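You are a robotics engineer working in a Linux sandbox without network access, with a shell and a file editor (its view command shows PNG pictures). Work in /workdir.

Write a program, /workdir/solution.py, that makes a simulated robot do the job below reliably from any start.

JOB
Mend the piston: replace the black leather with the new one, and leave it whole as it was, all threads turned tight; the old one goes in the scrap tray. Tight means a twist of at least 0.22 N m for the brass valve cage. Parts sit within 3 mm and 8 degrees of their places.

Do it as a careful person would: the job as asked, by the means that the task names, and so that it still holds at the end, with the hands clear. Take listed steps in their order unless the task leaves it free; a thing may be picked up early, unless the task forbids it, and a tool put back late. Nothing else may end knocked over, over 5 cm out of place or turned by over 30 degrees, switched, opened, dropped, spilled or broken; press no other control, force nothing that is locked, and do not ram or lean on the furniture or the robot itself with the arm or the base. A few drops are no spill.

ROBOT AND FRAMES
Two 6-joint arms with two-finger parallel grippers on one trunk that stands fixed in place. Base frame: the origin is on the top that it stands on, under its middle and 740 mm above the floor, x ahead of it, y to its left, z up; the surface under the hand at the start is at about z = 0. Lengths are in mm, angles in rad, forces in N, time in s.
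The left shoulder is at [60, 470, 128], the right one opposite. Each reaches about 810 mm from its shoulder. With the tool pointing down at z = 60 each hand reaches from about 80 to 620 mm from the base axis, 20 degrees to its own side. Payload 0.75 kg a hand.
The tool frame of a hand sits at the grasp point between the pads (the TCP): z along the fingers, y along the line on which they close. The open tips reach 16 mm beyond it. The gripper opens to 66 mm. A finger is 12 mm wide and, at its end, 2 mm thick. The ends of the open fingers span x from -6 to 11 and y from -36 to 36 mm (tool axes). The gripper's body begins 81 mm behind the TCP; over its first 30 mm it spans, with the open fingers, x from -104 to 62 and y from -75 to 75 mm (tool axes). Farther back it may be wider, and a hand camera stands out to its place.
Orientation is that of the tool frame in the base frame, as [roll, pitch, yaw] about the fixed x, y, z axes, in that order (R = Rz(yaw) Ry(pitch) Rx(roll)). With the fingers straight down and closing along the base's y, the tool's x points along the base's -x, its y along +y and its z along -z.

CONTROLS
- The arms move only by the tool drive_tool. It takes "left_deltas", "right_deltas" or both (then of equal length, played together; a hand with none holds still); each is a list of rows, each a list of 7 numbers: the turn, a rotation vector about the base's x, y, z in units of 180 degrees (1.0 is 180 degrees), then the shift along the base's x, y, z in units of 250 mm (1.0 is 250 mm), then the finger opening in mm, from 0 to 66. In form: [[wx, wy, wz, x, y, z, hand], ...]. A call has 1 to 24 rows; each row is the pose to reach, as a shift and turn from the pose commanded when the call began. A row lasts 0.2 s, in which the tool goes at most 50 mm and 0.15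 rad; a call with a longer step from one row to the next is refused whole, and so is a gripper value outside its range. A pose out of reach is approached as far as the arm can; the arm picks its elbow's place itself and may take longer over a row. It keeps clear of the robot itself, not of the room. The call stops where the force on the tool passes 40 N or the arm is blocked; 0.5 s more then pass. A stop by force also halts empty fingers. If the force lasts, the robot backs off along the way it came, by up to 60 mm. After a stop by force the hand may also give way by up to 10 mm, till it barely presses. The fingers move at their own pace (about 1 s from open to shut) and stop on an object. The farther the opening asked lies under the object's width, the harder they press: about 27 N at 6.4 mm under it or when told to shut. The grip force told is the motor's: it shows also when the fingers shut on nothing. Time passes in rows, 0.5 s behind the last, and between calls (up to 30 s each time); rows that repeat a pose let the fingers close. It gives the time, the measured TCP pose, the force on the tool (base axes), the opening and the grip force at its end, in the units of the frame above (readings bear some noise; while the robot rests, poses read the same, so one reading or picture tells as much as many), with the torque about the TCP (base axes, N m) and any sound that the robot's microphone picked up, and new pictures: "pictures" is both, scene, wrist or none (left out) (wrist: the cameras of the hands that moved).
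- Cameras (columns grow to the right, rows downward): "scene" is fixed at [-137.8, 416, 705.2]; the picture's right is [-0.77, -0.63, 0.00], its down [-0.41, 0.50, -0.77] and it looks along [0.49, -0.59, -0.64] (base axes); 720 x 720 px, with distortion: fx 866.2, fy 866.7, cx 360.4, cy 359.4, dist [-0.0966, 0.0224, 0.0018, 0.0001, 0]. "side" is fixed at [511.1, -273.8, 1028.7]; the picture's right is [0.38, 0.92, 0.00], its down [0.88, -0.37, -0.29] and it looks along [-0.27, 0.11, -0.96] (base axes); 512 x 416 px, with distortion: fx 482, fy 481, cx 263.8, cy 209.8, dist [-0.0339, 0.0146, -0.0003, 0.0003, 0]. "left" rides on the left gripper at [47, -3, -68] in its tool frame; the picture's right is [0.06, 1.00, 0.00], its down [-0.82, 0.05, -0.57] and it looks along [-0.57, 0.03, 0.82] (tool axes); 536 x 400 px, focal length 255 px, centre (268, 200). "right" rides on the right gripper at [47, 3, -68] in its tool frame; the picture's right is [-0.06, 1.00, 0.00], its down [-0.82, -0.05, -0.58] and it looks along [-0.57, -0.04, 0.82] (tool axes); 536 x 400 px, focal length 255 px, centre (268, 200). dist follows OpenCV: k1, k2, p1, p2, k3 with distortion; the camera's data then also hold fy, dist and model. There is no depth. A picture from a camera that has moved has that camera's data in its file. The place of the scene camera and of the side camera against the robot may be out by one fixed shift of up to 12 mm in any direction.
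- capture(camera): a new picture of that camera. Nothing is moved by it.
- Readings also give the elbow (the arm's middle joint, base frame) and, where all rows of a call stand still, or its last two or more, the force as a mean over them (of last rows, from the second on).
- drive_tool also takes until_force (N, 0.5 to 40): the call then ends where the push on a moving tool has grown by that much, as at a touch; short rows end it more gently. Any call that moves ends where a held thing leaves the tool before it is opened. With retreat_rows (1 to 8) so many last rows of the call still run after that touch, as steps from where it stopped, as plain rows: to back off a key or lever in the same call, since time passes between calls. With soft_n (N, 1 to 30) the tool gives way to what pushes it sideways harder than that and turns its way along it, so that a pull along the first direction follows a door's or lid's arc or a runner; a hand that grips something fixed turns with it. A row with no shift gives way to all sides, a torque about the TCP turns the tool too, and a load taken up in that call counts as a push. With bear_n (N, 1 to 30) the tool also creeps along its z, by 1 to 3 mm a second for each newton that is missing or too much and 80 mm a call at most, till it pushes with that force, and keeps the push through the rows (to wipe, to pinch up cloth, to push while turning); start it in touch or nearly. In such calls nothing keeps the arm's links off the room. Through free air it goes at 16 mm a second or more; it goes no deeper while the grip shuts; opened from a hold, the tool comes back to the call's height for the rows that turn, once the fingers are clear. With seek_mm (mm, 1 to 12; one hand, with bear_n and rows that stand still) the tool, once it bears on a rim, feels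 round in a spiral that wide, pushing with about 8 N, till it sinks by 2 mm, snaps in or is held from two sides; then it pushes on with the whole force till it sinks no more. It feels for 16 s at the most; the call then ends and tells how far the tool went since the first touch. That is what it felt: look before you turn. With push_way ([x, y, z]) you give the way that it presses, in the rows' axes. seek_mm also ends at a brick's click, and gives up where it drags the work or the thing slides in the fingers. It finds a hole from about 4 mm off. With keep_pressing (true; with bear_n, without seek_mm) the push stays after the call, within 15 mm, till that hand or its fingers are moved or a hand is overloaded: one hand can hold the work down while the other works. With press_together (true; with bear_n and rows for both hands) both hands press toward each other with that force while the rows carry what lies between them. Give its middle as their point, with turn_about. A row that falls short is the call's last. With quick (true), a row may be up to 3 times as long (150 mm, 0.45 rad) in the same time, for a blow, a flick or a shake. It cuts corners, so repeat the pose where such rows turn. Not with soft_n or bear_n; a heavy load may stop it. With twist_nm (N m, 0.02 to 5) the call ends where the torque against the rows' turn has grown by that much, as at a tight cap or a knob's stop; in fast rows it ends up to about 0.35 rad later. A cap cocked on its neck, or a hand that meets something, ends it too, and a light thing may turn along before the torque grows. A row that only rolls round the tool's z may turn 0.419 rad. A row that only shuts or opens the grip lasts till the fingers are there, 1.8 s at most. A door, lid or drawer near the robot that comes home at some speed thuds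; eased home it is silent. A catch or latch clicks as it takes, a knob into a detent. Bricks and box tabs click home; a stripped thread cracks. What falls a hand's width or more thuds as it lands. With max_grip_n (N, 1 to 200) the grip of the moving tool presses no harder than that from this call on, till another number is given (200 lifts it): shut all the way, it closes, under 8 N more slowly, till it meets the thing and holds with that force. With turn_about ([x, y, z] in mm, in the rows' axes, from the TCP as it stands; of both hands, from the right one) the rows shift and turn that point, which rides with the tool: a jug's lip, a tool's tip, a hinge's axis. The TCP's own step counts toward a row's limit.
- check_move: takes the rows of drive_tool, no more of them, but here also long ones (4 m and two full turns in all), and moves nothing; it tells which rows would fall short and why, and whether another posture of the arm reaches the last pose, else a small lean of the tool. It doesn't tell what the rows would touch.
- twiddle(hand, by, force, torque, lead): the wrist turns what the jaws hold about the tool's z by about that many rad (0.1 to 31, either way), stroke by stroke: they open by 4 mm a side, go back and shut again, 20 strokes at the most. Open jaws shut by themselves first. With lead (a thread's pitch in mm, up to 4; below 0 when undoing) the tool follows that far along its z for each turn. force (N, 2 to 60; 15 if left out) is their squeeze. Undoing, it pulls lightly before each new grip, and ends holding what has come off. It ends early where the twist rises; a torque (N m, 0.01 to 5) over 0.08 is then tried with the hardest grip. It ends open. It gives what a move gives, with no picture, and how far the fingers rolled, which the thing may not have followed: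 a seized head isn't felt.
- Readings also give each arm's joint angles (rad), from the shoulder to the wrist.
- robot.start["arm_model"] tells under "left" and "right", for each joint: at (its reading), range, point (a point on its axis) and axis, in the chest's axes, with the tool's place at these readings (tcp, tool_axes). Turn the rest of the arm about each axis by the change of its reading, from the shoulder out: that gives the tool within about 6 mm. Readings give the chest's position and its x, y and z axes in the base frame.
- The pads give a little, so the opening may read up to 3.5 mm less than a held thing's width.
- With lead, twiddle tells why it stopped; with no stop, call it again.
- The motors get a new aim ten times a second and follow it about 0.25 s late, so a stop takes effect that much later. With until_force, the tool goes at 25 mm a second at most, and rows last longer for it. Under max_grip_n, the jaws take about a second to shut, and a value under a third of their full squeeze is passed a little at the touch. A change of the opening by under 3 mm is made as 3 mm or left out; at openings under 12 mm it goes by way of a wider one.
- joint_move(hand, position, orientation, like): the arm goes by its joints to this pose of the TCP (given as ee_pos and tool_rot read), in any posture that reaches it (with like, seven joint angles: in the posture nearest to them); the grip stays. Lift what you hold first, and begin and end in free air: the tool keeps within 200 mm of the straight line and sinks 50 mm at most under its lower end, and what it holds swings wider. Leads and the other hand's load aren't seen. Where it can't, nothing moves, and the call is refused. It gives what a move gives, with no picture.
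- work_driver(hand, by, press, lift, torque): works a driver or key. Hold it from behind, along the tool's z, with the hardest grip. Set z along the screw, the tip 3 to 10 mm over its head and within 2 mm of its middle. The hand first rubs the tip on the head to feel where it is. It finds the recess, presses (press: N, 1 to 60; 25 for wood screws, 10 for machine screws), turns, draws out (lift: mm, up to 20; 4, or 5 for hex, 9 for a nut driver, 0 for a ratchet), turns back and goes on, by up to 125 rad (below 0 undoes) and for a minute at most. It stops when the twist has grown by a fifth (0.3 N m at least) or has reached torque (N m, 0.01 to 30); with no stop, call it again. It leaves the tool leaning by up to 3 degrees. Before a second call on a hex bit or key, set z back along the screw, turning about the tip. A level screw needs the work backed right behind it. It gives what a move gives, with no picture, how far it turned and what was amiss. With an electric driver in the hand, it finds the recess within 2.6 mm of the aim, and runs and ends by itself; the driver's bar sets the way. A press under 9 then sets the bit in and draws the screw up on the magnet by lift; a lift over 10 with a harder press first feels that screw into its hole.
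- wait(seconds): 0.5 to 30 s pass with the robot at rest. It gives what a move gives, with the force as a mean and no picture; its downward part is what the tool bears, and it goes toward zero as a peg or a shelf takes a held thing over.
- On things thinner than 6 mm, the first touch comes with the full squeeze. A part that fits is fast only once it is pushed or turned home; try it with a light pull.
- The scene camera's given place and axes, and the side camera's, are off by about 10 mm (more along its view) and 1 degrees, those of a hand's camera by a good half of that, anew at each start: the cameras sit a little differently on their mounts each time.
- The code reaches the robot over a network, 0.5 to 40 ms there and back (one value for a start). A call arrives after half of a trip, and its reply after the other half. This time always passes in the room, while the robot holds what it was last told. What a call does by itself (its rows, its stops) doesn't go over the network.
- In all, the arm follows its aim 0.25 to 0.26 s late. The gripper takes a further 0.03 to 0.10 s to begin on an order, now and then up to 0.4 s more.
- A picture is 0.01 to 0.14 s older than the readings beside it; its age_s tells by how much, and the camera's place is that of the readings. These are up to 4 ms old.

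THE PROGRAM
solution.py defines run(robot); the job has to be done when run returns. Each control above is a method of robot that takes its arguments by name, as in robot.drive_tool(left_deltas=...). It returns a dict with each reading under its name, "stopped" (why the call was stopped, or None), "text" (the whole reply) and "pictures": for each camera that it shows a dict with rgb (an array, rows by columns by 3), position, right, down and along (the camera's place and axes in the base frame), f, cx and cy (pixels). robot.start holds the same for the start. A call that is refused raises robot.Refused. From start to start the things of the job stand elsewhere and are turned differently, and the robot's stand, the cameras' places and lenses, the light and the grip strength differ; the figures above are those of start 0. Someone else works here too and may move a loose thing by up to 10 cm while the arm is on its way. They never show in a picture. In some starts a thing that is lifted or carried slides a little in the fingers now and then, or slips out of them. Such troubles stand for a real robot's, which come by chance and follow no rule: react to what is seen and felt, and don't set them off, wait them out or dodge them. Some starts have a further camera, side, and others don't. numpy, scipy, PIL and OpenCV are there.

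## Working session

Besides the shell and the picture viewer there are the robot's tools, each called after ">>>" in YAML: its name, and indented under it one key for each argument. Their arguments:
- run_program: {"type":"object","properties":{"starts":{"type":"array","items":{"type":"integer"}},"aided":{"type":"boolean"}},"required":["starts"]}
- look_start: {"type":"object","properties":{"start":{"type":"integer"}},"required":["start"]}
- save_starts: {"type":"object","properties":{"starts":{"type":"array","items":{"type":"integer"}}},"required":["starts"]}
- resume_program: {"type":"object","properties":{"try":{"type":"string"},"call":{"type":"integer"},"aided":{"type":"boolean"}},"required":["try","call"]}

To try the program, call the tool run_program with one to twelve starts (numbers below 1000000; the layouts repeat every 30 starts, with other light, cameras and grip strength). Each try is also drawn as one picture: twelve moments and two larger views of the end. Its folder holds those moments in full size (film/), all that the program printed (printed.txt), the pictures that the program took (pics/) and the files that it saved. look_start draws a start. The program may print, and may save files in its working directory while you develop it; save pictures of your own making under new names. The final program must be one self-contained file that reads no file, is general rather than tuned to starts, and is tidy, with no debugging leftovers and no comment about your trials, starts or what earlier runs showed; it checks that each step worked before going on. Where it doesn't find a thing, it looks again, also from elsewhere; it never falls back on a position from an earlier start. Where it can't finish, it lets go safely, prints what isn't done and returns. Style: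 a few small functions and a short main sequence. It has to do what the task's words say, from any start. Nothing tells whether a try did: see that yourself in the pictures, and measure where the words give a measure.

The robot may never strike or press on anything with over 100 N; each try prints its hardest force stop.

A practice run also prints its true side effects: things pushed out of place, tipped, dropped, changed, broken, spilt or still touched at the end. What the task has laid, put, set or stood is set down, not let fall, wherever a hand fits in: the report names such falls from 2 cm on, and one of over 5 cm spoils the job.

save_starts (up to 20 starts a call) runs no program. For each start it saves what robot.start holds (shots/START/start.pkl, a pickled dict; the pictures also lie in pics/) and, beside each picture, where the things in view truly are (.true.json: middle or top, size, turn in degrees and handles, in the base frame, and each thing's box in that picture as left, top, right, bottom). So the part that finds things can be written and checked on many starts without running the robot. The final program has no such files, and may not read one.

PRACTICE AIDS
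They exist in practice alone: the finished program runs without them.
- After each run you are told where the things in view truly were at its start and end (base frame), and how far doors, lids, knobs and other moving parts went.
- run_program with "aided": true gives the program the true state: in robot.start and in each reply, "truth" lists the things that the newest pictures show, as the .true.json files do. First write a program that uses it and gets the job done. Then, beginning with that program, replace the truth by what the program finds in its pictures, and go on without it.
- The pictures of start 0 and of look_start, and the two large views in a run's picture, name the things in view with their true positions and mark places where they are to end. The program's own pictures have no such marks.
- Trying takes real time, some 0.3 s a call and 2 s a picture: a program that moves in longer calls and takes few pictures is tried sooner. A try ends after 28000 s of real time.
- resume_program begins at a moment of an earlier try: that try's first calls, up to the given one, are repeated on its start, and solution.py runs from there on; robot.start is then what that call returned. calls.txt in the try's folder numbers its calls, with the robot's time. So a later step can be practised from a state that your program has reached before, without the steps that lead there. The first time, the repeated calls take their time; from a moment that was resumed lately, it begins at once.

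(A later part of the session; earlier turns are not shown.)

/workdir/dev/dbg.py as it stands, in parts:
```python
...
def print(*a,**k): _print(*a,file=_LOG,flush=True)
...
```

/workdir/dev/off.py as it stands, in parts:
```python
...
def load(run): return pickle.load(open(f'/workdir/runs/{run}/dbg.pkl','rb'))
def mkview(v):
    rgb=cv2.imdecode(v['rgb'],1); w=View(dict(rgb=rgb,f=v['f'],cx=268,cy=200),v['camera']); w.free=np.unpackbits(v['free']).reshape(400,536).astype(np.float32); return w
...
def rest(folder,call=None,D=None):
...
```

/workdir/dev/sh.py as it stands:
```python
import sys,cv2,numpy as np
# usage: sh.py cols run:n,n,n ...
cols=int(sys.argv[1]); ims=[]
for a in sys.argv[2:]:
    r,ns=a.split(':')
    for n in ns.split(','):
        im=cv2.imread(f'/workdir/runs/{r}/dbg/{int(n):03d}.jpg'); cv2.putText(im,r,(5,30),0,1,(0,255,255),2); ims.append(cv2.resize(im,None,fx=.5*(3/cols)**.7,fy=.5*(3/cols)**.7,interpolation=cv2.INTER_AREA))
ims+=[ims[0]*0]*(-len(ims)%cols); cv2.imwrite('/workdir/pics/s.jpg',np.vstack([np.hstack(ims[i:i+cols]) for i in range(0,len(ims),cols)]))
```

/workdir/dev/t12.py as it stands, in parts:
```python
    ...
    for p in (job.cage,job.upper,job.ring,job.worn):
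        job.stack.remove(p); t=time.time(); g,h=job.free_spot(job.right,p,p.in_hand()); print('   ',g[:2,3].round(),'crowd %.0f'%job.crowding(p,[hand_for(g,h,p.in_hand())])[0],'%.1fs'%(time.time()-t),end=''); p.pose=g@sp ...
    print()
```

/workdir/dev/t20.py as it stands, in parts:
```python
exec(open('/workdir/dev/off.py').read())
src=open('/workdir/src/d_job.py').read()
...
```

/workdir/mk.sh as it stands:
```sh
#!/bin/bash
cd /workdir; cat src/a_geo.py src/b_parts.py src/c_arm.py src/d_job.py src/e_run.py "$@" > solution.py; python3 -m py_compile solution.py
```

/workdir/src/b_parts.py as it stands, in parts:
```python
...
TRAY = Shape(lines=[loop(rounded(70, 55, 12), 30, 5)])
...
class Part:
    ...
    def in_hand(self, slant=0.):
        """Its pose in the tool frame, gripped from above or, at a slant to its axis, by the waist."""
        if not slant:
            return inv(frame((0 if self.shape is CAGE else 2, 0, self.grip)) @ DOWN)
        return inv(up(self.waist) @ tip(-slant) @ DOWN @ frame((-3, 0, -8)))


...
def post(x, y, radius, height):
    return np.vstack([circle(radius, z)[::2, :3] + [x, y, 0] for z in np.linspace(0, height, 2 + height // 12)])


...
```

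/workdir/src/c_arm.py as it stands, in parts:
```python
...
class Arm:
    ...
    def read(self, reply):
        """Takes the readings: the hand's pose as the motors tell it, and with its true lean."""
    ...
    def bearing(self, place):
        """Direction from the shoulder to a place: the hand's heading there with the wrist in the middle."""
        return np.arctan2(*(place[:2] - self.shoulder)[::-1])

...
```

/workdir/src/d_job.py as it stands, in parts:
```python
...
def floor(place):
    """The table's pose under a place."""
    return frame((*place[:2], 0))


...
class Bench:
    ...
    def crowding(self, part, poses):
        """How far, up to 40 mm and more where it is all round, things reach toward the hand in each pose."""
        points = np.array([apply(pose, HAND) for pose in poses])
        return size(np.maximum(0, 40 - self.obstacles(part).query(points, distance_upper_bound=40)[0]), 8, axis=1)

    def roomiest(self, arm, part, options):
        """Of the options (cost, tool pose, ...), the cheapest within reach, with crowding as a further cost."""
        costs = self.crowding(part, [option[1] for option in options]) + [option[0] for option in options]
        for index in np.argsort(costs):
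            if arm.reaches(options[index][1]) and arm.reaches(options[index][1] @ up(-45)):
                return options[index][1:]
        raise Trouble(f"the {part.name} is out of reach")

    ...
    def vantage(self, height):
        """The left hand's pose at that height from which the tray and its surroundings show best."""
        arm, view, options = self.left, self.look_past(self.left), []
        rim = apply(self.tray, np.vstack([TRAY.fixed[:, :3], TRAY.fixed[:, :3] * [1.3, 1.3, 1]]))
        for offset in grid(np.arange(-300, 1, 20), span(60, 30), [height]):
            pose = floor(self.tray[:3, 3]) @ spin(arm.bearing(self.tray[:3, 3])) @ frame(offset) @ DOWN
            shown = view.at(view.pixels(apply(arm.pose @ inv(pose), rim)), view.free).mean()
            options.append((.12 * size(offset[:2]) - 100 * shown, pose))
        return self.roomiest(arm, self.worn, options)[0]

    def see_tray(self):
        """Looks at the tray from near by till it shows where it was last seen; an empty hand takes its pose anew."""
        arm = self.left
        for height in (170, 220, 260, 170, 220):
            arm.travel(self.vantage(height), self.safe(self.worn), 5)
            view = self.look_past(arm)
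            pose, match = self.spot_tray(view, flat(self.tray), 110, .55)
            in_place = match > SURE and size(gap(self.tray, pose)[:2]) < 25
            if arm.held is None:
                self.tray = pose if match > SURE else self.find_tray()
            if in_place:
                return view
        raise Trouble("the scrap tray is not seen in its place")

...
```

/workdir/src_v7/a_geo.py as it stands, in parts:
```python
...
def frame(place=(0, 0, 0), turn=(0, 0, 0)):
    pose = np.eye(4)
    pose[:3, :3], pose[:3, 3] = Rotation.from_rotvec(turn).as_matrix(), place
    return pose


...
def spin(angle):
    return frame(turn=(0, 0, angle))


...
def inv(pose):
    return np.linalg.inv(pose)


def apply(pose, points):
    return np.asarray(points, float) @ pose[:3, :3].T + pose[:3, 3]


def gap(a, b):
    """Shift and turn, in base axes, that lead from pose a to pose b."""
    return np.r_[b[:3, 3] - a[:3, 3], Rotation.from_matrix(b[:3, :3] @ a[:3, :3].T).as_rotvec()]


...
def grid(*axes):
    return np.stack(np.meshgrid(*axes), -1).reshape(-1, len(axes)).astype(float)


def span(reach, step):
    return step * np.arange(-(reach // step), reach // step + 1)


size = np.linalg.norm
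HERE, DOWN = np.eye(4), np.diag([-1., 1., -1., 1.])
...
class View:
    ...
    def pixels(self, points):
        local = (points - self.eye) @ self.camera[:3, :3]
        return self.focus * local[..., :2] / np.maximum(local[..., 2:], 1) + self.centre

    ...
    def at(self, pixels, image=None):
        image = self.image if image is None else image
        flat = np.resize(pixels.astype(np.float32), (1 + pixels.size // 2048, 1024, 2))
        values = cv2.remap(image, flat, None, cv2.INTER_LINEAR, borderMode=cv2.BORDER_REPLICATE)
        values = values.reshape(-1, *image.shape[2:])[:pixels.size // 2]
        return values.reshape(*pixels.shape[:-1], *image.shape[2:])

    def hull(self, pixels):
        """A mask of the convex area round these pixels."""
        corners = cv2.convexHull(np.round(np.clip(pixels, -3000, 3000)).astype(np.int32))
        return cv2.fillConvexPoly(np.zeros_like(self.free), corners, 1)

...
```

>>> run_program:
  starts: [130,161,192,223,254,285,316,347,378,409]

```text
start 130: the program ran to its end; ended at 954 s after 642 calls; force stops 0; side effects: none; picture: runs/040_start130/film.png
truly, at the start (base frame, mm): piston body middle [295.0, -170.0, 61.0], turned -90.0 degrees; new leather middle [168.0, -284.0, 9.0], turned -121.0 degrees; brass spacer ring middle [295.0, -170.0, 55.0], turned -90.0 degrees; new leather middle [295.0, -170.0, 77.0], turned -90.0 degrees; brass poppet middle [295.0, -170.0, 109.0], turned -90.0 degrees; brass valve cage middle [295.0, -170.0, 116.0], turned -90.0 degrees; black leather middle [295.0, -170.0, 47.0], turned -90.0 degrees; scrap tray top [283.0, 106.0, 4.0], turned 1.0 degrees; piston leaflet middle [515.0, -451.0, 133.0], turned -101.0 degrees
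truly, at the end (base frame, mm): piston body middle [295.0, -170.0, 61.0], turned -93.0 degrees; new leather middle [295.0, -171.0, 47.0], turned -127.0 degrees; brass spacer ring middle [295.0, -171.0, 55.0], turned -89.0 degrees; new leather middle [295.0, -171.0, 77.0], turned -92.0 degrees; brass poppet middle [295.0, -170.0, 109.0], turned -93.0 degrees; brass valve cage middle [295.0, -170.0, 116.0], turned -37.0 degrees; black leather middle [282.0, 99.0, 13.0], turned 80.0 degrees; scrap tray top [283.0, 106.0, 4.0], turned 1.0 degrees; piston leaflet middle [515.0, -451.0, 133.0], turned -101.0 degrees; scrap tray middle [283.0, 106.0, 15.0], turned -89.0 degrees
The piston is mended and tight, and the black leather is in the scrap tray.

start 161: the program ran to its end; ended at 970 s after 646 calls; force stops 0; side effects: none; picture: runs/040_start161/film.png
truly, at the start (base frame, mm): piston body middle [195.0, -120.0, 61.0], turned -90.0 degrees; new leather middle [117.0, -317.0, 9.0], turned 80.0 degrees; brass spacer ring middle [195.0, -120.0, 55.0], turned -90.0 degrees; new leather middle [195.0, -120.0, 77.0], turned -90.0 degrees; brass poppet middle [195.0, -120.0, 109.0], turned -90.0 degrees; brass valve cage middle [195.0, -120.0, 116.0], turned -90.0 degrees; black leather middle [195.0, -120.0, 47.0], turned -90.0 degrees; scrap tray top [413.0, 164.0, 4.0], turned -13.0 degrees; piston leaflet middle [402.0, -250.0, 133.0], turned -110.0 degrees; scrap tray middle [413.0, 164.0, 15.0], turned -103.0 degrees
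truly, at the end (base frame, mm): piston body middle [195.0, -120.0, 61.0], turned -93.0 degrees; new leather middle [195.0, -120.0, 47.0], turned 44.0 degrees; brass spacer ring middle [195.0, -120.0, 55.0], turned -86.0 degrees; new leather middle [194.0, -120.0, 77.0], turned -80.0 degrees; brass poppet middle [195.0, -120.0, 109.0], turned -93.0 degrees; brass valve cage middle [195.0, -120.0, 116.0], turned -121.0 degrees; black leather middle [416.0, 168.0, 13.0], turned 35.0 degrees; scrap tray top [413.0, 167.0, 4.0], turned -13.0 degrees; piston leaflet middle [402.0, -250.0, 133.0], turned -110.0 degrees; scrap tray middle [413.0, 167.0, 15.0], turned -103.0 degrees
The piston is mended and tight, and the black leather is in the scrap tray.

start 192: the program ran to its end; ended at 1002 s after 669 calls; force stops 0; side effects: none; picture: runs/040_start192/film.png
truly, at the start (base frame, mm): piston body middle [295.0, -170.0, 61.0], turned -90.0 degrees; new leather middle [159.0, -136.0, 9.0], turned -168.0 degrees; brass spacer ring middle [295.0, -170.0, 55.0], turned -90.0 degrees; new leather middle [295.0, -170.0, 77.0], turned -90.0 degrees; brass poppet middle [295.0, -170.0, 109.0], turned -90.0 degrees; brass valve cage middle [295.0, -170.0, 116.0], turned -90.0 degrees; black leather middle [295.0, -170.0, 47.0], turned -90.0 degrees; scrap tray top [453.0, 180.0, 4.0], turned 8.0 degrees; piston leaflet middle [453.0, -508.0, 133.0], turned -100.0 degrees; scrap tray middle [453.0, 180.0, 15.0], turned -82.0 degrees
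truly, at the end (base frame, mm): piston body middle [295.0, -170.0, 61.0], turned -93.0 degrees; new leather middle [295.0, -170.0, 47.0], turned 131.0 degrees; brass spacer ring middle [295.0, -170.0, 55.0], turned -141.0 degrees; new leather middle [295.0, -169.0, 77.0], turned -90.0 degrees; brass poppet middle [296.0, -170.0, 109.0], turned -95.0 degrees; brass valve cage middle [295.0, -170.0, 116.0], turned -131.0 degrees; black leather middle [456.0, 167.0, 13.0], turned 98.0 degrees; scrap tray top [456.0, 176.0, 4.0], turned 8.0 degrees; piston leaflet middle [453.0, -508.0, 133.0], turned -100.0 degrees; scrap tray middle [456.0, 176.0, 15.0], turned -82.0 degrees
Setback: stopped in row 15 (right hand): the held thing left the tool; the commanded pose is now the measured one.
The piston is mended and tight, and the black leather is in the scrap tray.

start 223: the program ran to its end; ended at 974 s after 665 calls; force stops 0; side effects: none; picture: runs/040_start223/film.png
truly, at the start (base frame, mm): piston body middle [245.0, -170.0, 61.0], turned -90.0 degrees; new leather middle [285.0, -344.0, 9.0], turned -177.0 degrees; brass spacer ring middle [245.0, -170.0, 55.0], turned -90.0 degrees; new leather middle [245.0, -170.0, 77.0], turned -90.0 degrees; brass poppet middle [245.0, -170.0, 109.0], turned -90.0 degrees; brass valve cage middle [245.0, -170.0, 116.0], turned -90.0 degrees; black leather middle [245.0, -170.0, 47.0], turned -90.0 degrees; scrap tray top [454.0, 153.0, 4.0], turned -22.0 degrees; piston leaflet middle [470.0, -342.0, 133.0], turned -95.0 degrees; scrap tray middle [454.0, 153.0, 15.0], turned -112.0 degrees
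truly, at the end (base frame, mm): piston body middle [245.0, -170.0, 61.0], turned -93.0 degrees; new leather middle [244.0, -171.0, 47.0], turned 114.0 degrees; brass spacer ring middle [245.0, -170.0, 55.0], turned -24.0 degrees; new leather middle [245.0, -170.0, 77.0], turned -163.0 degrees; brass poppet middle [245.0, -171.0, 109.0], turned -93.0 degrees; brass valve cage middle [245.0, -170.0, 116.0], turned 96.0 degrees; black leather middle [458.0, 152.0, 13.0], turned 85.0 degrees; scrap tray top [454.0, 154.0, 4.0], turned -22.0 degrees; piston leaflet middle [470.0, -342.0, 133.0], turned -95.0 degrees; scrap tray middle [454.0, 154.0, 15.0], turned -112.0 degrees
The piston is mended and tight, and the black leather is in the scrap tray.

start 254: the program ran to its end; ended at 1218 s after 842 calls; force stops 0; side effects: none; picture: runs/040_start254/film.png
truly, at the start (base frame, mm): piston body middle [345.0, -170.0, 61.0], turned -90.0 degrees; new leather middle [268.0, -276.0, 9.0], turned -164.0 degrees; brass spacer ring middle [345.0, -170.0, 55.0], turned -90.0 degrees; new leather middle [345.0, -170.0, 77.0], turned -90.0 degrees; brass poppet middle [345.0, -170.0, 109.0], turned -90.0 degrees; brass valve cage middle [345.0, -170.0, 116.0], turned -90.0 degrees; black leather middle [345.0, -170.0, 47.0], turned -90.0 degrees; scrap tray top [491.0, 98.0, 4.0], turned -28.0 degrees; piston leaflet middle [589.0, -472.0, 133.0], turned -93.0 degrees; scrap tray middle [491.0, 98.0, 15.0], turned -118.0 degrees
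truly, at the end (base frame, mm): piston body middle [345.0, -170.0, 61.0], turned -93.0 degrees; new leather middle [344.0, -170.0, 47.0], turned -135.0 degrees; brass spacer ring middle [345.0, -170.0, 55.0], turned -93.0 degrees; new leather middle [344.0, -171.0, 77.0], turned -92.0 degrees; brass poppet middle [345.0, -170.0, 109.0], turned -93.0 degrees; brass valve cage middle [345.0, -170.0, 116.0], turned -96.0 degrees; black leather middle [477.0, 102.0, 13.0], turned 19.0 degrees; scrap tray top [491.0, 98.0, 4.0], turned -28.0 degrees; piston leaflet middle [589.0, -472.0, 133.0], turned -93.0 degrees
Setback: the scrap tray is not seen in its place.
Setback: the scrap tray is not seen in its place.
Setback: the scrap tray is not seen in its place.
The piston is mended and tight, and the black leather is in the scrap tray.

start 285: the program ran to its end; ended at 1067 s after 714 calls; force stops 0; side effects: none; picture: runs/040_start285/film.png
truly, at the start (base frame, mm): piston body middle [345.0, -70.0, 61.0], turned -90.0 degrees; new leather middle [229.0, -88.0, 9.0], turned -111.0 degrees; brass spacer ring middle [345.0, -70.0, 55.0], turned -90.0 degrees; new leather middle [345.0, -70.0, 77.0], turned -90.0 degrees; brass poppet middle [345.0, -70.0, 109.0], turned -90.0 degrees; brass valve cage middle [345.0, -70.0, 116.0], turned -90.0 degrees; black leather middle [345.0, -70.0, 47.0], turned -90.0 degrees; scrap tray top [518.0, 280.0, 4.0], turned 9.0 degrees; piston leaflet middle [557.0, -225.0, 133.0], turned -101.0 degrees; scrap tray middle [518.0, 280.0, 15.0], turned -81.0 degrees
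truly, at the end (base frame, mm): piston body middle [345.0, -70.0, 61.0], turned -93.0 degrees; new leather middle [344.0, -70.0, 47.0], turned 168.0 degrees; brass spacer ring middle [345.0, -70.0, 55.0], turned -91.0 degrees; new leather middle [344.0, -70.0, 77.0], turned -88.0 degrees; brass poppet middle [344.0, -70.0, 109.0], turned -84.0 degrees; brass valve cage middle [345.0, -70.0, 116.0], turned 148.0 degrees; black leather middle [519.0, 277.0, 13.0], turned 72.0 degrees; scrap tray top [518.0, 280.0, 4.0], turned 9.0 degrees; piston leaflet middle [557.0, -225.0, 133.0], turned -101.0 degrees; scrap tray middle [518.0, 280.0, 15.0], turned -81.0 degrees
Setback: stopped in row 3 (right hand): the held thing left the tool; the commanded pose is now the measured one.
The piston is mended and tight, and the black leather is in the scrap tray.

start 316: the program ran to its end; ended at 981 s after 649 calls; force stops 0; side effects: none; picture: runs/040_start316/film.png
truly, at the start (base frame, mm): piston body middle [345.0, -120.0, 61.0], turned -90.0 degrees; new leather middle [214.0, -221.0, 9.0], turned -137.0 degrees; brass spacer ring middle [345.0, -120.0, 55.0], turned -90.0 degrees; new leather middle [345.0, -120.0, 77.0], turned -90.0 degrees; brass poppet middle [345.0, -120.0, 109.0], turned -90.0 degrees; brass valve cage middle [345.0, -120.0, 116.0], turned -90.0 degrees; black leather middle [345.0, -120.0, 47.0], turned -90.0 degrees; scrap tray top [370.0, 125.0, 4.0], turned -40.0 degrees; scrap tray middle [370.0, 125.0, 15.0], turned -130.0 degrees; piston leaflet middle [574.0, -241.0, 133.0], turned -78.0 degrees
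truly, at the end (base frame, mm): piston body middle [345.0, -120.0, 61.0], turned -93.0 degrees; new leather middle [345.0, -119.0, 47.0], turned 124.0 degrees; brass spacer ring middle [344.0, -120.0, 55.0], turned -91.0 degrees; new leather middle [344.0, -120.0, 77.0], turned -92.0 degrees; brass poppet middle [345.0, -119.0, 109.0], turned -94.0 degrees; brass valve cage middle [345.0, -120.0, 116.0], turned -81.0 degrees; black leather middle [372.0, 120.0, 13.0], turned 26.0 degrees; scrap tray top [369.0, 124.0, 4.0], turned -40.0 degrees; piston leaflet middle [574.0, -241.0, 133.0], turned -78.0 degrees; scrap tray middle [369.0, 124.0, 15.0], turned -130.0 degrees
The piston is mended and tight, and the black leather is in the scrap tray.

start 347: the program ran to its end; ended at 1023 s after 715 calls; force stops 0; side effects: none; picture: runs/040_start347/film.png
truly, at the start (base frame, mm): piston body middle [295.0, -120.0, 61.0], turned -90.0 degrees; new leather middle [183.0, -126.0, 9.0], turned 102.0 degrees; brass spacer ring middle [295.0, -120.0, 55.0], turned -90.0 degrees; new leather middle [295.0, -120.0, 77.0], turned -90.0 degrees; brass poppet middle [295.0, -120.0, 109.0], turned -90.0 degrees; brass valve cage middle [295.0, -120.0, 116.0], turned -90.0 degrees; black leather middle [295.0, -120.0, 47.0], turned -90.0 degrees; scrap tray top [298.0, 78.0, 4.0], turned 3.0 degrees; scrap tray middle [298.0, 78.0, 15.0], turned -87.0 degrees; piston leaflet middle [489.0, -310.0, 133.0], turned -90.0 degrees
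truly, at the end (base frame, mm): piston body middle [295.0, -120.0, 61.0], turned -93.0 degrees; new leather middle [295.0, -120.0, 47.0], turned 30.0 degrees; brass spacer ring middle [295.0, -120.0, 55.0], turned -88.0 degrees; new leather middle [295.0, -120.0, 77.0], turned 18.0 degrees; brass poppet middle [295.0, -120.0, 109.0], turned -94.0 degrees; brass valve cage middle [295.0, -120.0, 116.0], turned 96.0 degrees; black leather middle [303.0, 67.0, 13.0], turned 70.0 degrees; scrap tray top [300.0, 73.0, 4.0], turned 3.0 degrees; piston leaflet middle [489.0, -310.0, 133.0], turned -90.0 degrees; scrap tray middle [300.0, 73.0, 15.0], turned -87.0 degrees
The piston is mended and tight, and the black leather is in the scrap tray.

start 378: the program ran to its end; ended at 1013 s after 679 calls; force stops 0; side effects: none; picture: runs/040_start378/film.png
truly, at the start (base frame, mm): piston body middle [345.0, -120.0, 61.0], turned -90.0 degrees; new leather middle [182.0, -177.0, 9.0], turned 89.0 degrees; brass spacer ring middle [345.0, -120.0, 55.0], turned -90.0 degrees; new leather middle [345.0, -120.0, 77.0], turned -90.0 degrees; brass poppet middle [345.0, -120.0, 109.0], turned -90.0 degrees; brass valve cage middle [345.0, -120.0, 116.0], turned -90.0 degrees; black leather middle [345.0, -120.0, 47.0], turned -90.0 degrees; scrap tray top [528.0, 84.0, 4.0], turned 1.0 degrees; piston leaflet middle [587.0, -363.0, 133.0], turned -92.0 degrees; scrap tray middle [528.0, 84.0, 15.0], turned -89.0 degrees
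truly, at the end (base frame, mm): piston body middle [345.0, -120.0, 61.0], turned -92.0 degrees; new leather middle [345.0, -120.0, 47.0], turned 76.0 degrees; brass spacer ring middle [344.0, -120.0, 55.0], turned -91.0 degrees; new leather middle [344.0, -119.0, 77.0], turned -91.0 degrees; brass poppet middle [346.0, -120.0, 109.0], turned -91.0 degrees; brass valve cage middle [345.0, -120.0, 116.0], turned -131.0 degrees; black leather middle [536.0, 85.0, 13.0], turned 30.0 degrees; scrap tray top [528.0, 84.0, 4.0], turned 1.0 degrees; piston leaflet middle [587.0, -363.0, 133.0], turned -92.0 degrees
The piston is mended and tight, and the black leather is in the scrap tray.

start 409: the program ran to its end; ended at 1000 s after 707 calls; force stops 0; side effects: none; picture: runs/040_start409/film.png
truly, at the start (base frame, mm): piston body middle [345.0, -170.0, 61.0], turned -90.0 degrees; new leather middle [369.0, -343.0, 9.0], turned 142.0 degrees; brass spacer ring middle [345.0, -170.0, 55.0], turned -90.0 degrees; new leather middle [345.0, -170.0, 77.0], turned -90.0 degrees; brass poppet middle [345.0, -170.0, 109.0], turned -90.0 degrees; brass valve cage middle [345.0, -170.0, 116.0], turned -90.0 degrees; black leather middle [345.0, -170.0, 47.0], turned -90.0 degrees; scrap tray top [345.0, 134.0, 4.0], turned 27.0 degrees; piston leaflet middle [557.0, -364.0, 133.0], turned -95.0 degrees
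truly, at the end (base frame, mm): piston body middle [345.0, -170.0, 61.0], turned -93.0 degrees; new leather middle [345.0, -170.0, 47.0], turned 126.0 degrees; brass spacer ring middle [345.0, -170.0, 55.0], turned -94.0 degrees; new leather middle [344.0, -170.0, 77.0], turned -93.0 degrees; brass poppet middle [345.0, -171.0, 109.0], turned -93.0 degrees; brass valve cage middle [345.0, -170.0, 116.0], turned -148.0 degrees; black leather middle [352.0, 136.0, 13.0], turned 80.0 degrees; scrap tray top [345.0, 135.0, 4.0], turned 27.0 degrees; piston leaflet middle [566.0, -365.0, 133.0], turned -93.0 degrees; scrap tray middle [345.0, 135.0, 15.0], turned -63.0 degrees
The piston is mended and tight, and the black leather is in the scrap tray.
```

View /workdir/runs/040_start409/film.png

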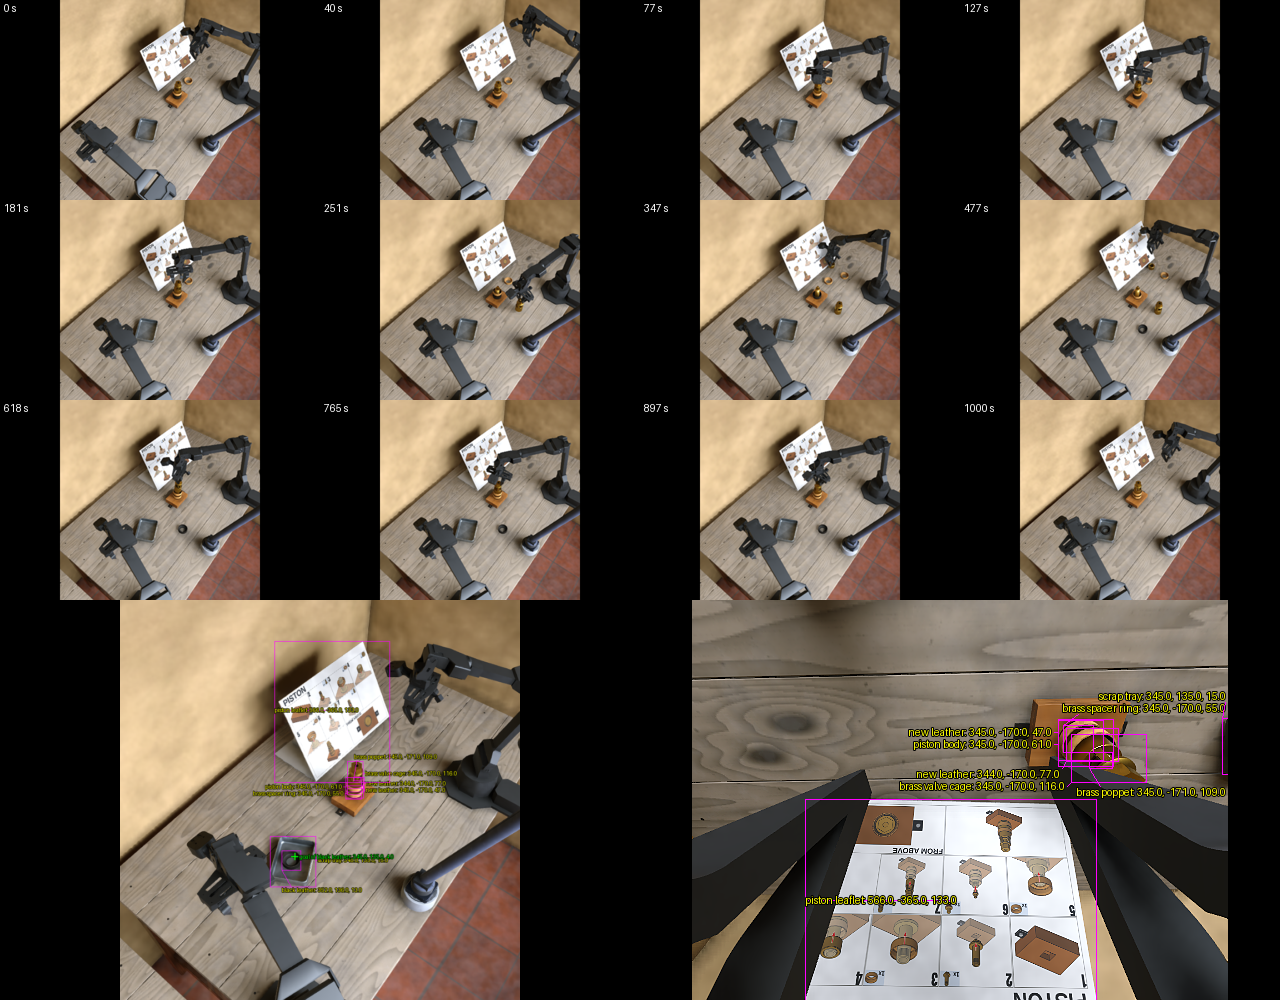

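```bash
cd /workdir; ls runs/040_start254/pics | tail -70 | grep png | tr '\n' ' '; echo; head -3 runs/040_start254/calls.txt | cut -c1-250; ls runs/040_start254/pics | grep -c png
```

```text
744_left.png 747_left.png 748_left.png 751_left.png 757_left.png 771_left.png 773_left.png 778_left.png 781_left.png 785_left.png 791_left.png 800_left.png 804_left.png 805_left.png 808_left.png 809_left.png 812_left.png 813_left.png 816_left.png 817_left.png 820_left.png 826_left.png 839_left.png 841_left.png 846_left.png 849_left.png 853_left.png 859_left.png 868_left.png 872_left.png 873_left.png 876_left.png 879_left.png 896_left.png 900_left.png 
1 2.4 s drive_tool
2 5.9 s drive_tool
3 6.6 s drive_tool
119
```

```bash
cd /workdir && python3 - <<'EOF'
import cv2,glob,numpy as np
fs=sorted(glob.glob('runs/040_start254/pics/*_left.png'),key=lambda f:int(f.split('/')[-1].split('_')[0]))
fs=[f for f in fs if int(f.split('/')[-1].split('_')[0])>600]
print([f.split('/')[-1][:3] for f in fs])
ims=[]
for f in fs[:12]:
    im=cv2.resize(cv2.imread(f),None,fx=.62,fy=.62,interpolation=cv2.INTER_AREA); cv2.putText(im,f.split('/')[-1][:3],(5,20),0,.7,(0,255,255),2); ims.append(im)
cv2.imwrite('pics/s.jpg',np.vstack([np.hstack(ims[i:i+4]) for i in range(0,12,4)]))
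EOF
```

```text
['637', '642', '645', '649', '654', '664', '668', '669', '672', '673', '675', '676', '679', '680', '683', '689', '704', '706', '710', '713', '717', '722', '731', '736', '737', '740', '741', '743', '744', '747', '748', '751', '757', '771', '773', '778', '781', '785', '791', '800', '804', '805', '808', '809', '812', '813', '816', '817', '820', '826', '839', '841', '846', '849', '853', '859', '868', '872', '873', '876', '879', '896', '900']
```

View /workdir/pics/s.jpg

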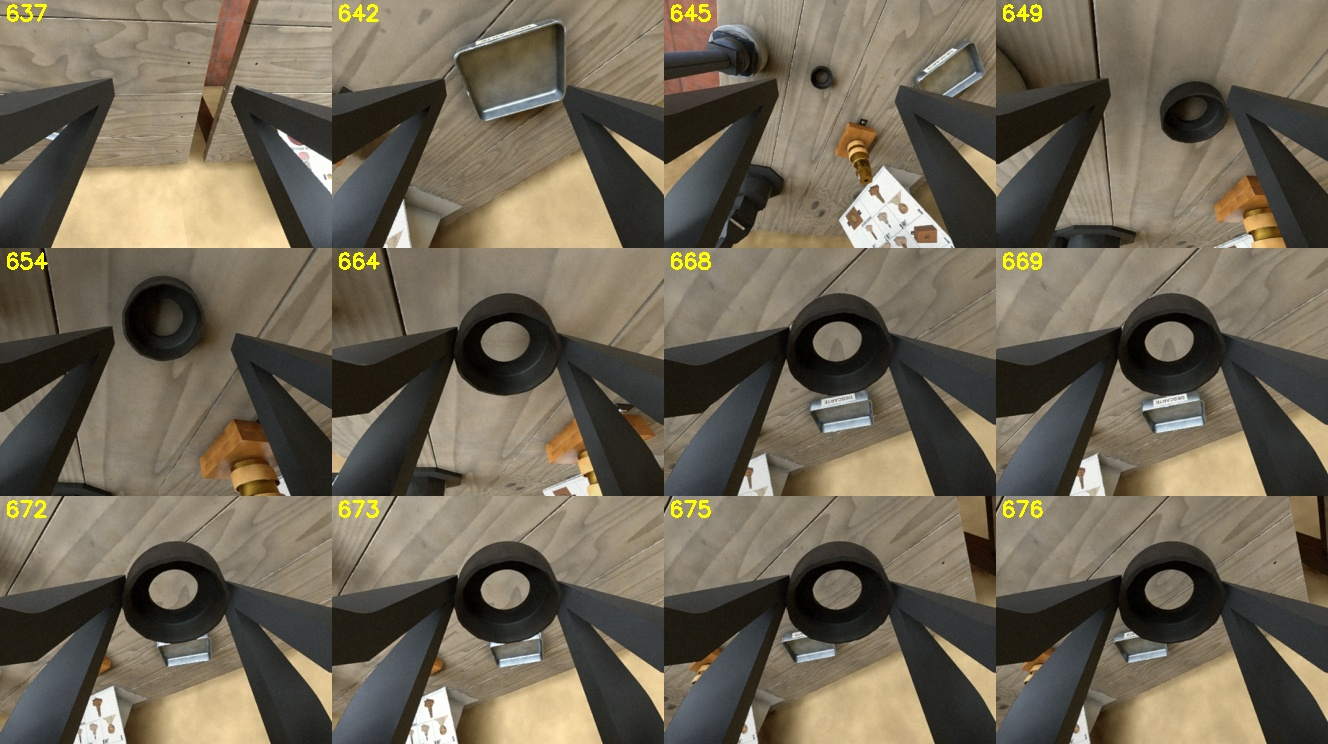

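```bash
cd /workdir && cat dev/off.py | head -30; for s in 23 24 25 26 27 1 4 11; do echo -n "$s: "; sed -n '/^scrap/,$p' runs/035_start$s/log.txt | grep "spot_tray" | sed 's/.*m=\([0-9.]*\) \(\[[^]]*\]\).*/\1\2/; s/  */ /g' | tr '\n' ' '; echo; done
```

```text
import pickle,numpy as np,types,glob,sys,time
exec(''.join(open('/workdir/src/'+f).read() for f in ['a_geo.py','b_parts.py','c_arm.py','d_job.py']))
np.set_printoptions(precision=2,suppress=True,linewidth=200)
def load(run): return pickle.load(open(f'/workdir/runs/{run}/dbg.pkl','rb'))
def mkview(v):
    rgb=cv2.imdecode(v['rgb'],1); w=View(dict(rgb=rgb,f=v['f'],cx=268,cy=200),v['camera']); w.free=np.unpackbits(v['free']).reshape(400,536).astype(np.float32); return w
def ps(T): return '%s tilt%s yaw %.1f'%(T[:3,3].round(1),np.degrees(T[:2,2]*np.sign(T[2,2])).round(1),np.degrees(np.arctan2(-T[0,1],T[1,1])))
def draw(view,parts=None,pose=None,others=(),tag='',k=2):
    im=cv2.resize(np.clip(view.image,0,255).astype(np.uint8),None,fx=k,fy=k,interpolation=cv2.INTER_CUBIC)
    if pose is not None:
        for u in view.pixels(apply(pose,visible(view,parts,pose,others)[:,:3])): cv2.circle(im,tuple(np.round(((np.clip(u,-999,999)+.5)*k-.5)*16).astype(int)),12,(0,255,255),-1,cv2.LINE_AA,4)
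    cv2.putText(im,tag,(5,im.shape[0]-8),0,.45*k,(255,255,0),1); return im[...,::-1]
def sheet(ims,out,cols=3):
    ims=list(ims)+[ims[0]*0]*(-len(ims)%cols); cv2.imwrite('/workdir/pics/'+out,np.vstack([np.hstack(ims[i:i+cols]) for i in range(0,len(ims),cols)]))
import copy
def rest(folder,call=None,D=None):
    job=Job(types.SimpleNamespace(start=pickle.load(open('/workdir/shots/0/start.pkl','rb'))))
    S=(D or load(folder))['snaps']; s=S[max(k for k in S if call is None or k<=call)]
    job.__dict__.update(s['job']); job.stack=[job.parts[i] for i in s['stack']]
    job.table={getattr(job,k):v for k,v in s['table'].items()}
    for p,d in zip(job.parts,s['parts']): p.__dict__.update({k:v for k,v in d.items() if k in ('pose','seat')})
    for a in (job.right,job.left): a.__dict__.update(s[a.side])
    return job
23: 0.88[488.3 83. -4.7] 0.91[494.8 83.8 0.3] 0.89[485.7 79. -3.4] 
24: 0.87[370.9 31.6 -3.5] 0.93[392.8 38.6 0.8] 0.88[377.2 32.9 -2.9] 
25: 0.89[307.5 195.7 -3.6] 0.94[310.5 200.9 -4.4] 0.88[312.3 201.2 -1.9] 
26: 0.84[314.9 135.2 -4.4] 0.86[308.9 123.8 -2.7] 0.87[308.9 133.4 -3.1] 
27: 0.80[440.6 154.7 -6.7] 0.90[443.1 135. 0.7] 0.87[442.9 146.7 -4.2] 
1: 0.85[356.5 88.4 -5.8] 0.89[376.7 97.7 -3.2] 0.88[359.7 84.1 -7. ] 
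4: 0.88[516.7 174.8 -6. ] 0.90[517.9 186.3 -2.3] 0.88[524. 177. -4.5] 
11: 0.85[410. 170.3 -4.7] 0.89[424.2 174.9 -1.4] 0.91[417.7 169.8 -3.8] 
```

```bash
cd /workdir && cat > /tmp/v.py <<'EOF'
exec(open('/workdir/dev/off.py').read())
for s in (23,24,27,1,4):
    D=load(f'035_start{s}'); job=rest(f'035_start{s}',D=D); arm=job.left
    v=[v for v in D['views'] if v['side']=='left' and v['width']<60 and 'vantage' in v['who']][0]
    view=mkview(v); arm.pose=v['pose']; held=job.worn.in_hand()
    view.free*=1-view.hull(view.pixels(apply(arm.pose@held,post(0,0,32,20))))
    job.worn.pose=None
    rim=apply(job.tray,np.vstack([TRAY.fixed[:,:3],TRAY.fixed[:,:3]*[1.3,1.3,1]]))
    for height in (170,220,260):
        options=[]
        for *offset,turn in grid(np.arange(-300,121,30),span(210,30),[height],span(1.6,.8)):
            pose=floor(job.tray[:3,3])@spin(arm.bearing(job.tray[:3,3])+turn)@frame(offset)@DOWN
            shown=view.at(view.pixels(apply(arm.pose@inv(pose),rim)),view.free).mean()
            options.append((.12*size(offset[:2])-100*shown+3*abs(turn),pose,offset,turn,shown))
        t=time.time(); r=job.roomiest(arm,job.worn,options)
        print(s,height,np.array(r[1]),r[2],'shown %.2f'%r[3],r[0][:3,3],'crowd %.0f'%job.crowding(job.worn,[r[0]])[0],'%.1fs'%(time.time()-t))
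EOF
python3 /tmp/v.py
```

```text
23 170 [-270.    0.  170.] 0.0 shown 1.00 [297.86 271.25 170.  ] crowd 0 0.2s
23 220 [-300.  -30.  220.] 0.0 shown 0.92 [255.6  267.48 220.  ] crowd 0 0.2s
23 260 [ -30. -180.  260.] -1.6 shown 0.92 [390.24 239.93 260.  ] crowd 0 0.2s
24 170 [-270.    0.  170.] -0.8 shown 1.00 [424.46 301.49 170.  ] crowd 0 0.1s
24 220 [-300.  -30.  220.] 0.0 shown 0.94 [177.97 259.09 220.  ] crowd 0 0.1s
24 260 [   0. -180.  260.] -1.6 shown 0.84 [277.51 183.25 260.  ] crowd 0 0.1s
27 170 [-270.  -30.  170.] 0.0 shown 1.00 [219.61 304.64 170.  ] crowd 0 0.1s
27 220 [-30. 150. 220.] 0.0 shown 0.72 [519.48 295.83 220.  ] crowd 0 0.1s
27 260 [-30. 180. 260.] 0.8 shown 0.89 [396.87 334.57 260.  ] crowd 0 0.1s
1 170 [-300.  -60.  170.] -0.8 shown 1.00 [340.4  400.62 170.  ] crowd 0 0.2s
1 220 [-30. 150. 220.] 0.0 shown 0.86 [462.57 213.72 220.  ] crowd 0 0.1s
1 260 [-60. 180. 260.] 0.0 shown 0.95 [466.87 255.93 260.  ] crowd 0 0.1s
4 170 [-240.  -30.  170.] 0.8 shown 0.99 [282.31  89.21 170.  ] crowd 0 0.2s
4 220 [-300.    0.  220.] 0.8 shown 1.00 [217.35 105.98 220.  ] crowd 0 0.2s
4 260 [-30. 180. 260.] 0.8 shown 0.93 [443.67 338.53 260.  ] crowd 0 0.1s
```

```bash
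cd /workdir && python3 - <<'EOF'
def sub(p,pairs):
    s=open(p).read()
    for a,b in pairs:
        assert s.count(a)==1,(p,a)
        s=s.replace(a,b)
    open(p,'w').write(s)
sub('src/d_job.py',[('''        for offset in grid(np.arange(-300, 1, 20), span(60, 30), [height]):
            pose = floor(self.tray[:3, 3]) @ spin(arm.bearing(self.tray[:3, 3])) @ frame(offset) @ DOWN
''','''        for x, y, turn in grid(np.arange(-300, 1, 20), span(210, 30), span(.8, .8)):
            pose = floor(self.tray[:3, 3]) @ spin(arm.bearing(self.tray[:3, 3]) + turn) @ frame((x, y, height)) @ DOWN
'''),
('''options.append((.12 * size(offset[:2]) - 100 * shown, pose))''','''options.append((.15 * np.hypot(x, y) + 8 * abs(turn) - 100 * shown, pose))'''),
('''        for height in (170, 220, 260, 170, 220):
''','''        for height in (170 if arm.held is None else 215, 260, 170, 215, 260):
'''),
('''size(gap(self.tray, pose)[:2]) < 25''','''size(gap(self.tray, pose)[:2]) < 28''')])
EOF
sed -i 's/^MODES=.*/MODES={}/' dev/x1.py; ./mk.sh dev/dbg.py dev/x1.py
```

```text
(no output)
```

>>> run_program:
  starts: [409,254]
  aided: true

```text
start 409: the program ran to its end; ended at 976 s after 652 calls; force stops 0; side effects: none; picture: runs/041_start409/film.png
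truly, at the start (base frame, mm): piston body middle [345.0, -170.0, 61.0], turned -90.0 degrees; new leather middle [369.0, -343.0, 9.0], turned 142.0 degrees; brass spacer ring middle [345.0, -170.0, 55.0], turned -90.0 degrees; new leather middle [345.0, -170.0, 77.0], turned -90.0 degrees; brass poppet middle [345.0, -170.0, 109.0], turned -90.0 degrees; brass valve cage middle [345.0, -170.0, 116.0], turned -90.0 degrees; black leather middle [345.0, -170.0, 47.0], turned -90.0 degrees; scrap tray top [345.0, 134.0, 4.0], turned 27.0 degrees; piston leaflet middle [557.0, -364.0, 133.0], turned -95.0 degrees
truly, at the end (base frame, mm): piston body middle [345.0, -170.0, 61.0], turned -93.0 degrees; new leather middle [345.0, -170.0, 47.0], turned 125.0 degrees; brass spacer ring middle [345.0, -171.0, 55.0], turned -96.0 degrees; new leather middle [344.0, -170.0, 77.0], turned -92.0 degrees; brass poppet middle [345.0, -170.0, 109.0], turned -93.0 degrees; brass valve cage middle [345.0, -170.0, 116.0], turned -83.0 degrees; black leather middle [351.0, 134.0, 13.0], turned 79.0 degrees; scrap tray top [345.0, 134.0, 4.0], turned 27.0 degrees; piston leaflet middle [566.0, -365.0, 133.0], turned -93.0 degrees; scrap tray middle [345.0, 134.0, 15.0], turned -63.0 degrees
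0.7 -0.4] yaw -61  0.7s
The piston is mended and tight, and the black leather is in the scrap tray.

start 254: the program ran to its end; ended at 1077 s after 726 calls; force stops 0; side effects: none; picture: runs/041_start254/film.png
truly, at the start (base frame, mm): piston body middle [345.0, -170.0, 61.0], turned -90.0 degrees; new leather middle [268.0, -276.0, 9.0], turned -164.0 degrees; brass spacer ring middle [345.0, -170.0, 55.0], turned -90.0 degrees; new leather middle [345.0, -170.0, 77.0], turned -90.0 degrees; brass poppet middle [345.0, -170.0, 109.0], turned -90.0 degrees; brass valve cage middle [345.0, -170.0, 116.0], turned -90.0 degrees; black leather middle [345.0, -170.0, 47.0], turned -90.0 degrees; scrap tray top [491.0, 98.0, 4.0], turned -28.0 degrees; piston leaflet middle [589.0, -472.0, 133.0], turned -93.0 degrees; scrap tray middle [491.0, 98.0, 15.0], turned -118.0 degrees
truly, at the end (base frame, mm): piston body middle [345.0, -170.0, 61.0], turned -93.0 degrees; new leather middle [345.0, -169.0, 47.0], turned -139.0 degrees; brass spacer ring middle [345.0, -170.0, 55.0], turned -13.0 degrees; new leather middle [344.0, -170.0, 77.0], turned -93.0 degrees; brass poppet middle [344.0, -170.0, 109.0], turned -93.0 degrees; brass valve cage middle [345.0, -170.0, 116.0], turned -90.0 degrees; black leather middle [475.0, 102.0, 13.0], turned 23.0 degrees; scrap tray top [491.0, 98.0, 4.0], turned -28.0 degrees; piston leaflet middle [589.0, -472.0, 133.0], turned -93.0 degrees
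.6 -1.2] yaw -115  0.7s
The piston is mended and tight, and the black leather is in the scrap tray.
```

```bash
cd /workdir && for s in 254 409; do sed -n '/^scrap/,$p' runs/041_start$s/log.txt | grep "spot_tray\|Setback" | sed 's/.*m=\([0-9.]*\) \(\[[^]]*\]\).*/\1\2/; s/  */ /g' | tr '\n' ' '; echo; done; cat > /tmp/v.py <<'EOF'
exec(open('/workdir/dev/off.py').read())
D=load('041_start409'); last=None
for v in D['views']:
    t=[x for x in v['truth'] or [] if 'leaflet' in x['name']]
    if t:
        c=t[0].get('centre')
        if c!=last: print(v['call'],v['who'],c,{k:t[0][k] for k in t[0] if k in('size','turn','tilt')}); last=c
        lastcall=v['call']
job=rest('041_start409',D=D); L=job.leaflet
for z in (10,90,170,250):
    P=L[L[:,2]==z]; print(z,[(y,int(P[P[:,1]==y][:,0].min())) for y in np.unique(P[:,1])[::3]])
EOF
python3 /tmp/v.py; grep "^remove\|^mount\|roomiest" runs/041_start409/log.txt | sed 's/  */ /g' | cut -c1-100 | head -32
```

```text
0.70[472.3 100.7 -5.9] 0.66[421.6 164.2 -3. ] 0.77[435.6 136.8 -3.5] 0.62[432.8 161.2 -1.1] 0.66[421.9 163.8 -4.2] 0.73[430.8 142.2 1.4] Setback: the scrap tray is not seen in its place. 0.70[464.6 109.9 -1.2] 0.69[464. 137.1 -5.2] 0.88[484.1 110.6 -8.7] 
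0.81[352.2 131.8 -2.5] 0.89[348.9 122.6 -12. ] 0.78[347.3 135.6 -3.4] 
2 overview<find_tray<survey [557.0, -364.0, 133.0] {'size': [420.0, 193.0, 265.0], 'tilt': 0}
201 park<remove<run [566.0, -365.0, 133.0] {'size': [420.0, 193.0, 265.0], 'tilt': 0}
10 []
90 []
170 []
250 []
remove valve cage call 19 t=43
 -> roomiest [ 185. -170. 89.5] tilt[-0. -0.] inv yaw 67 crowding 0
remove upper leather call 130 t=274
 -> roomiest [ 307. -454.9 21. ] tilt[-0. -0.] inv yaw 4 crowding 0
remove spacer ring call 165 t=319
 -> roomiest [ 427. -470. 34.] tilt[-0. -0.] inv yaw -0 crowding 0
remove black leather call 201 t=366
 -> roomiest [185.5 -3.1 21. ] tilt[-0. -0.] inv yaw 75 crowding 0
mount new leather call 240 t=423
 -> roomiest [ 374.7 -350.2 21.8] tilt[0.9 0.4] inv yaw 21 crowding 0
 -> roomiest [ 371.4 -342.3 20.9] tilt[0.4 0.4] inv yaw 22 crowding 0
mount spacer ring call 290 t=482
 -> roomiest [ 427.5 -470. 32.7] tilt[-0.1 -0.1] inv yaw 0 crowding 0
 -> roomiest [ 427.2 -469.5 32.7] tilt[ 0.1 -0.7] inv yaw 0 crowding 0
mount upper leather call 336 t=542
 -> roomiest [ 308.4 -453. 20.7] tilt[ 0.3 -0.3] inv yaw 4 crowding 0
 -> roomiest [ 223.7 -464.3 18.4] tilt[ 1.2 -0.6] inv yaw 2 crowding 34
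 -> roomiest [ 223.4 -464. 20.5] tilt[ 0.1 -0.1] inv yaw 2 crowding 35
mount valve cage call 383 t=604
 -> roomiest [ 185.4 -169.7 87.6] tilt[-0.3 0.5] inv yaw 67 crowding 0
 -> roomiest [ 185.1 -169.9 88. ] tilt[-0.1 0.1] inv yaw 67 crowding 0
 -> roomiest [305.5 195.6 170. ] tilt[-0. -0.] inv yaw -48 crowding 0
 -> roomiest [189.5 -8.5 15.2] tilt[-0.2 0.2] inv yaw -75 crowding 0
 -> roomiest [179.6 -9.6 21.4] tilt[-0.4 -0. ] inv yaw -76 crowding 0
 -> roomiest [437.7 260.7 215. ] tilt[-0. -0.] inv yaw -49 crowding 0
 -> roomiest [310.8 178.1 170. ] tilt[-0. -0.] inv yaw -49 crowding 0
```

```bash
cd /workdir && sed -n '/^scrap/,$p' runs/041_start254/log.txt | grep "spot_tray\|trim" | sed 's/  */ /g' | cut -c1-150; grep "spot_tray" runs/041_start254/log.txt | head -2 | cut -c1-150; n=$(sed -n '/^scrap/,$p' runs/041_start254/log.txt | grep "spot_tray" | sed 's/ *\[\([0-9]*\).*/\1/' | sed -n '1p;2p;3p;7p;8p;9p' | paste -sd,); python3 dev/sh.py 3 041_start254:$n
```

```text
 [62/v56] spot_tray<see_tray<is_in_tray m=0.70 [472.3 100.7 -5.9] tilt[-1.1 4.9] yaw -115 0.3s
 trim scrap<run m=0.22 [472.3 100.7 -5.9] tilt[-1.1 4.9] yaw -115 -> [468.9 115.5 -7.2] skew [2.7 4.2 0. ]
 [67/v61] spot_tray<see_tray<scrap m=0.66 [421.6 164.2 -3. ] tilt[-0.5 -1.2] yaw -113 0.3s
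 [68/v63] spot_tray<see_tray<scrap m=0.77 [435.6 136.8 -3.5] tilt[ 1.6 -0.1] yaw -113 0.3s
 [69/v65] spot_tray<see_tray<scrap m=0.62 [432.8 161.2 -1.1] tilt[ 1.5 -0.8] yaw -112 0.4s
 [70/v67] spot_tray<see_tray<scrap m=0.66 [421.9 163.8 -4.2] tilt[-0.6 -0.8] yaw -113 0.3s
 [71/v69] spot_tray<see_tray<scrap m=0.73 [430.8 142.2 1.4] tilt[-0.5 0.2] yaw -112 0.3s
 [74/v73] spot_tray<see_tray<is_in_tray m=0.70 [464.6 109.9 -1.2] tilt[3.7 0.7] yaw -115 0.3s
 trim scrap<run m=0.23 [464.6 109.9 -1.2] tilt[3.7 0.7] yaw -115 -> [475.6 111.8 0.5] skew [5.7 1.8 0. ]
 [79/v78] spot_tray<see_tray<scrap m=0.69 [464. 137.1 -5.2] tilt[ 1.2 -0.7] yaw -115 0.3s
 [81/v81] spot_tray<see_tray<is_in_tray m=0.88 [484.1 110.6 -8.7] tilt[ 1.6 -1.2] yaw -115 0.4s
  [3/v0] spot_tray<find_tray<survey m=0.93 [462.   84.5 -25.7] tilt[3.8 2.2] yaw -118  4.4s
  [62/v56] spot_tray<see_tray<is_in_tray m=0.70 [472.3 100.7  -5.9] tilt[-1.1  4.9] yaw -115  0.3s
```

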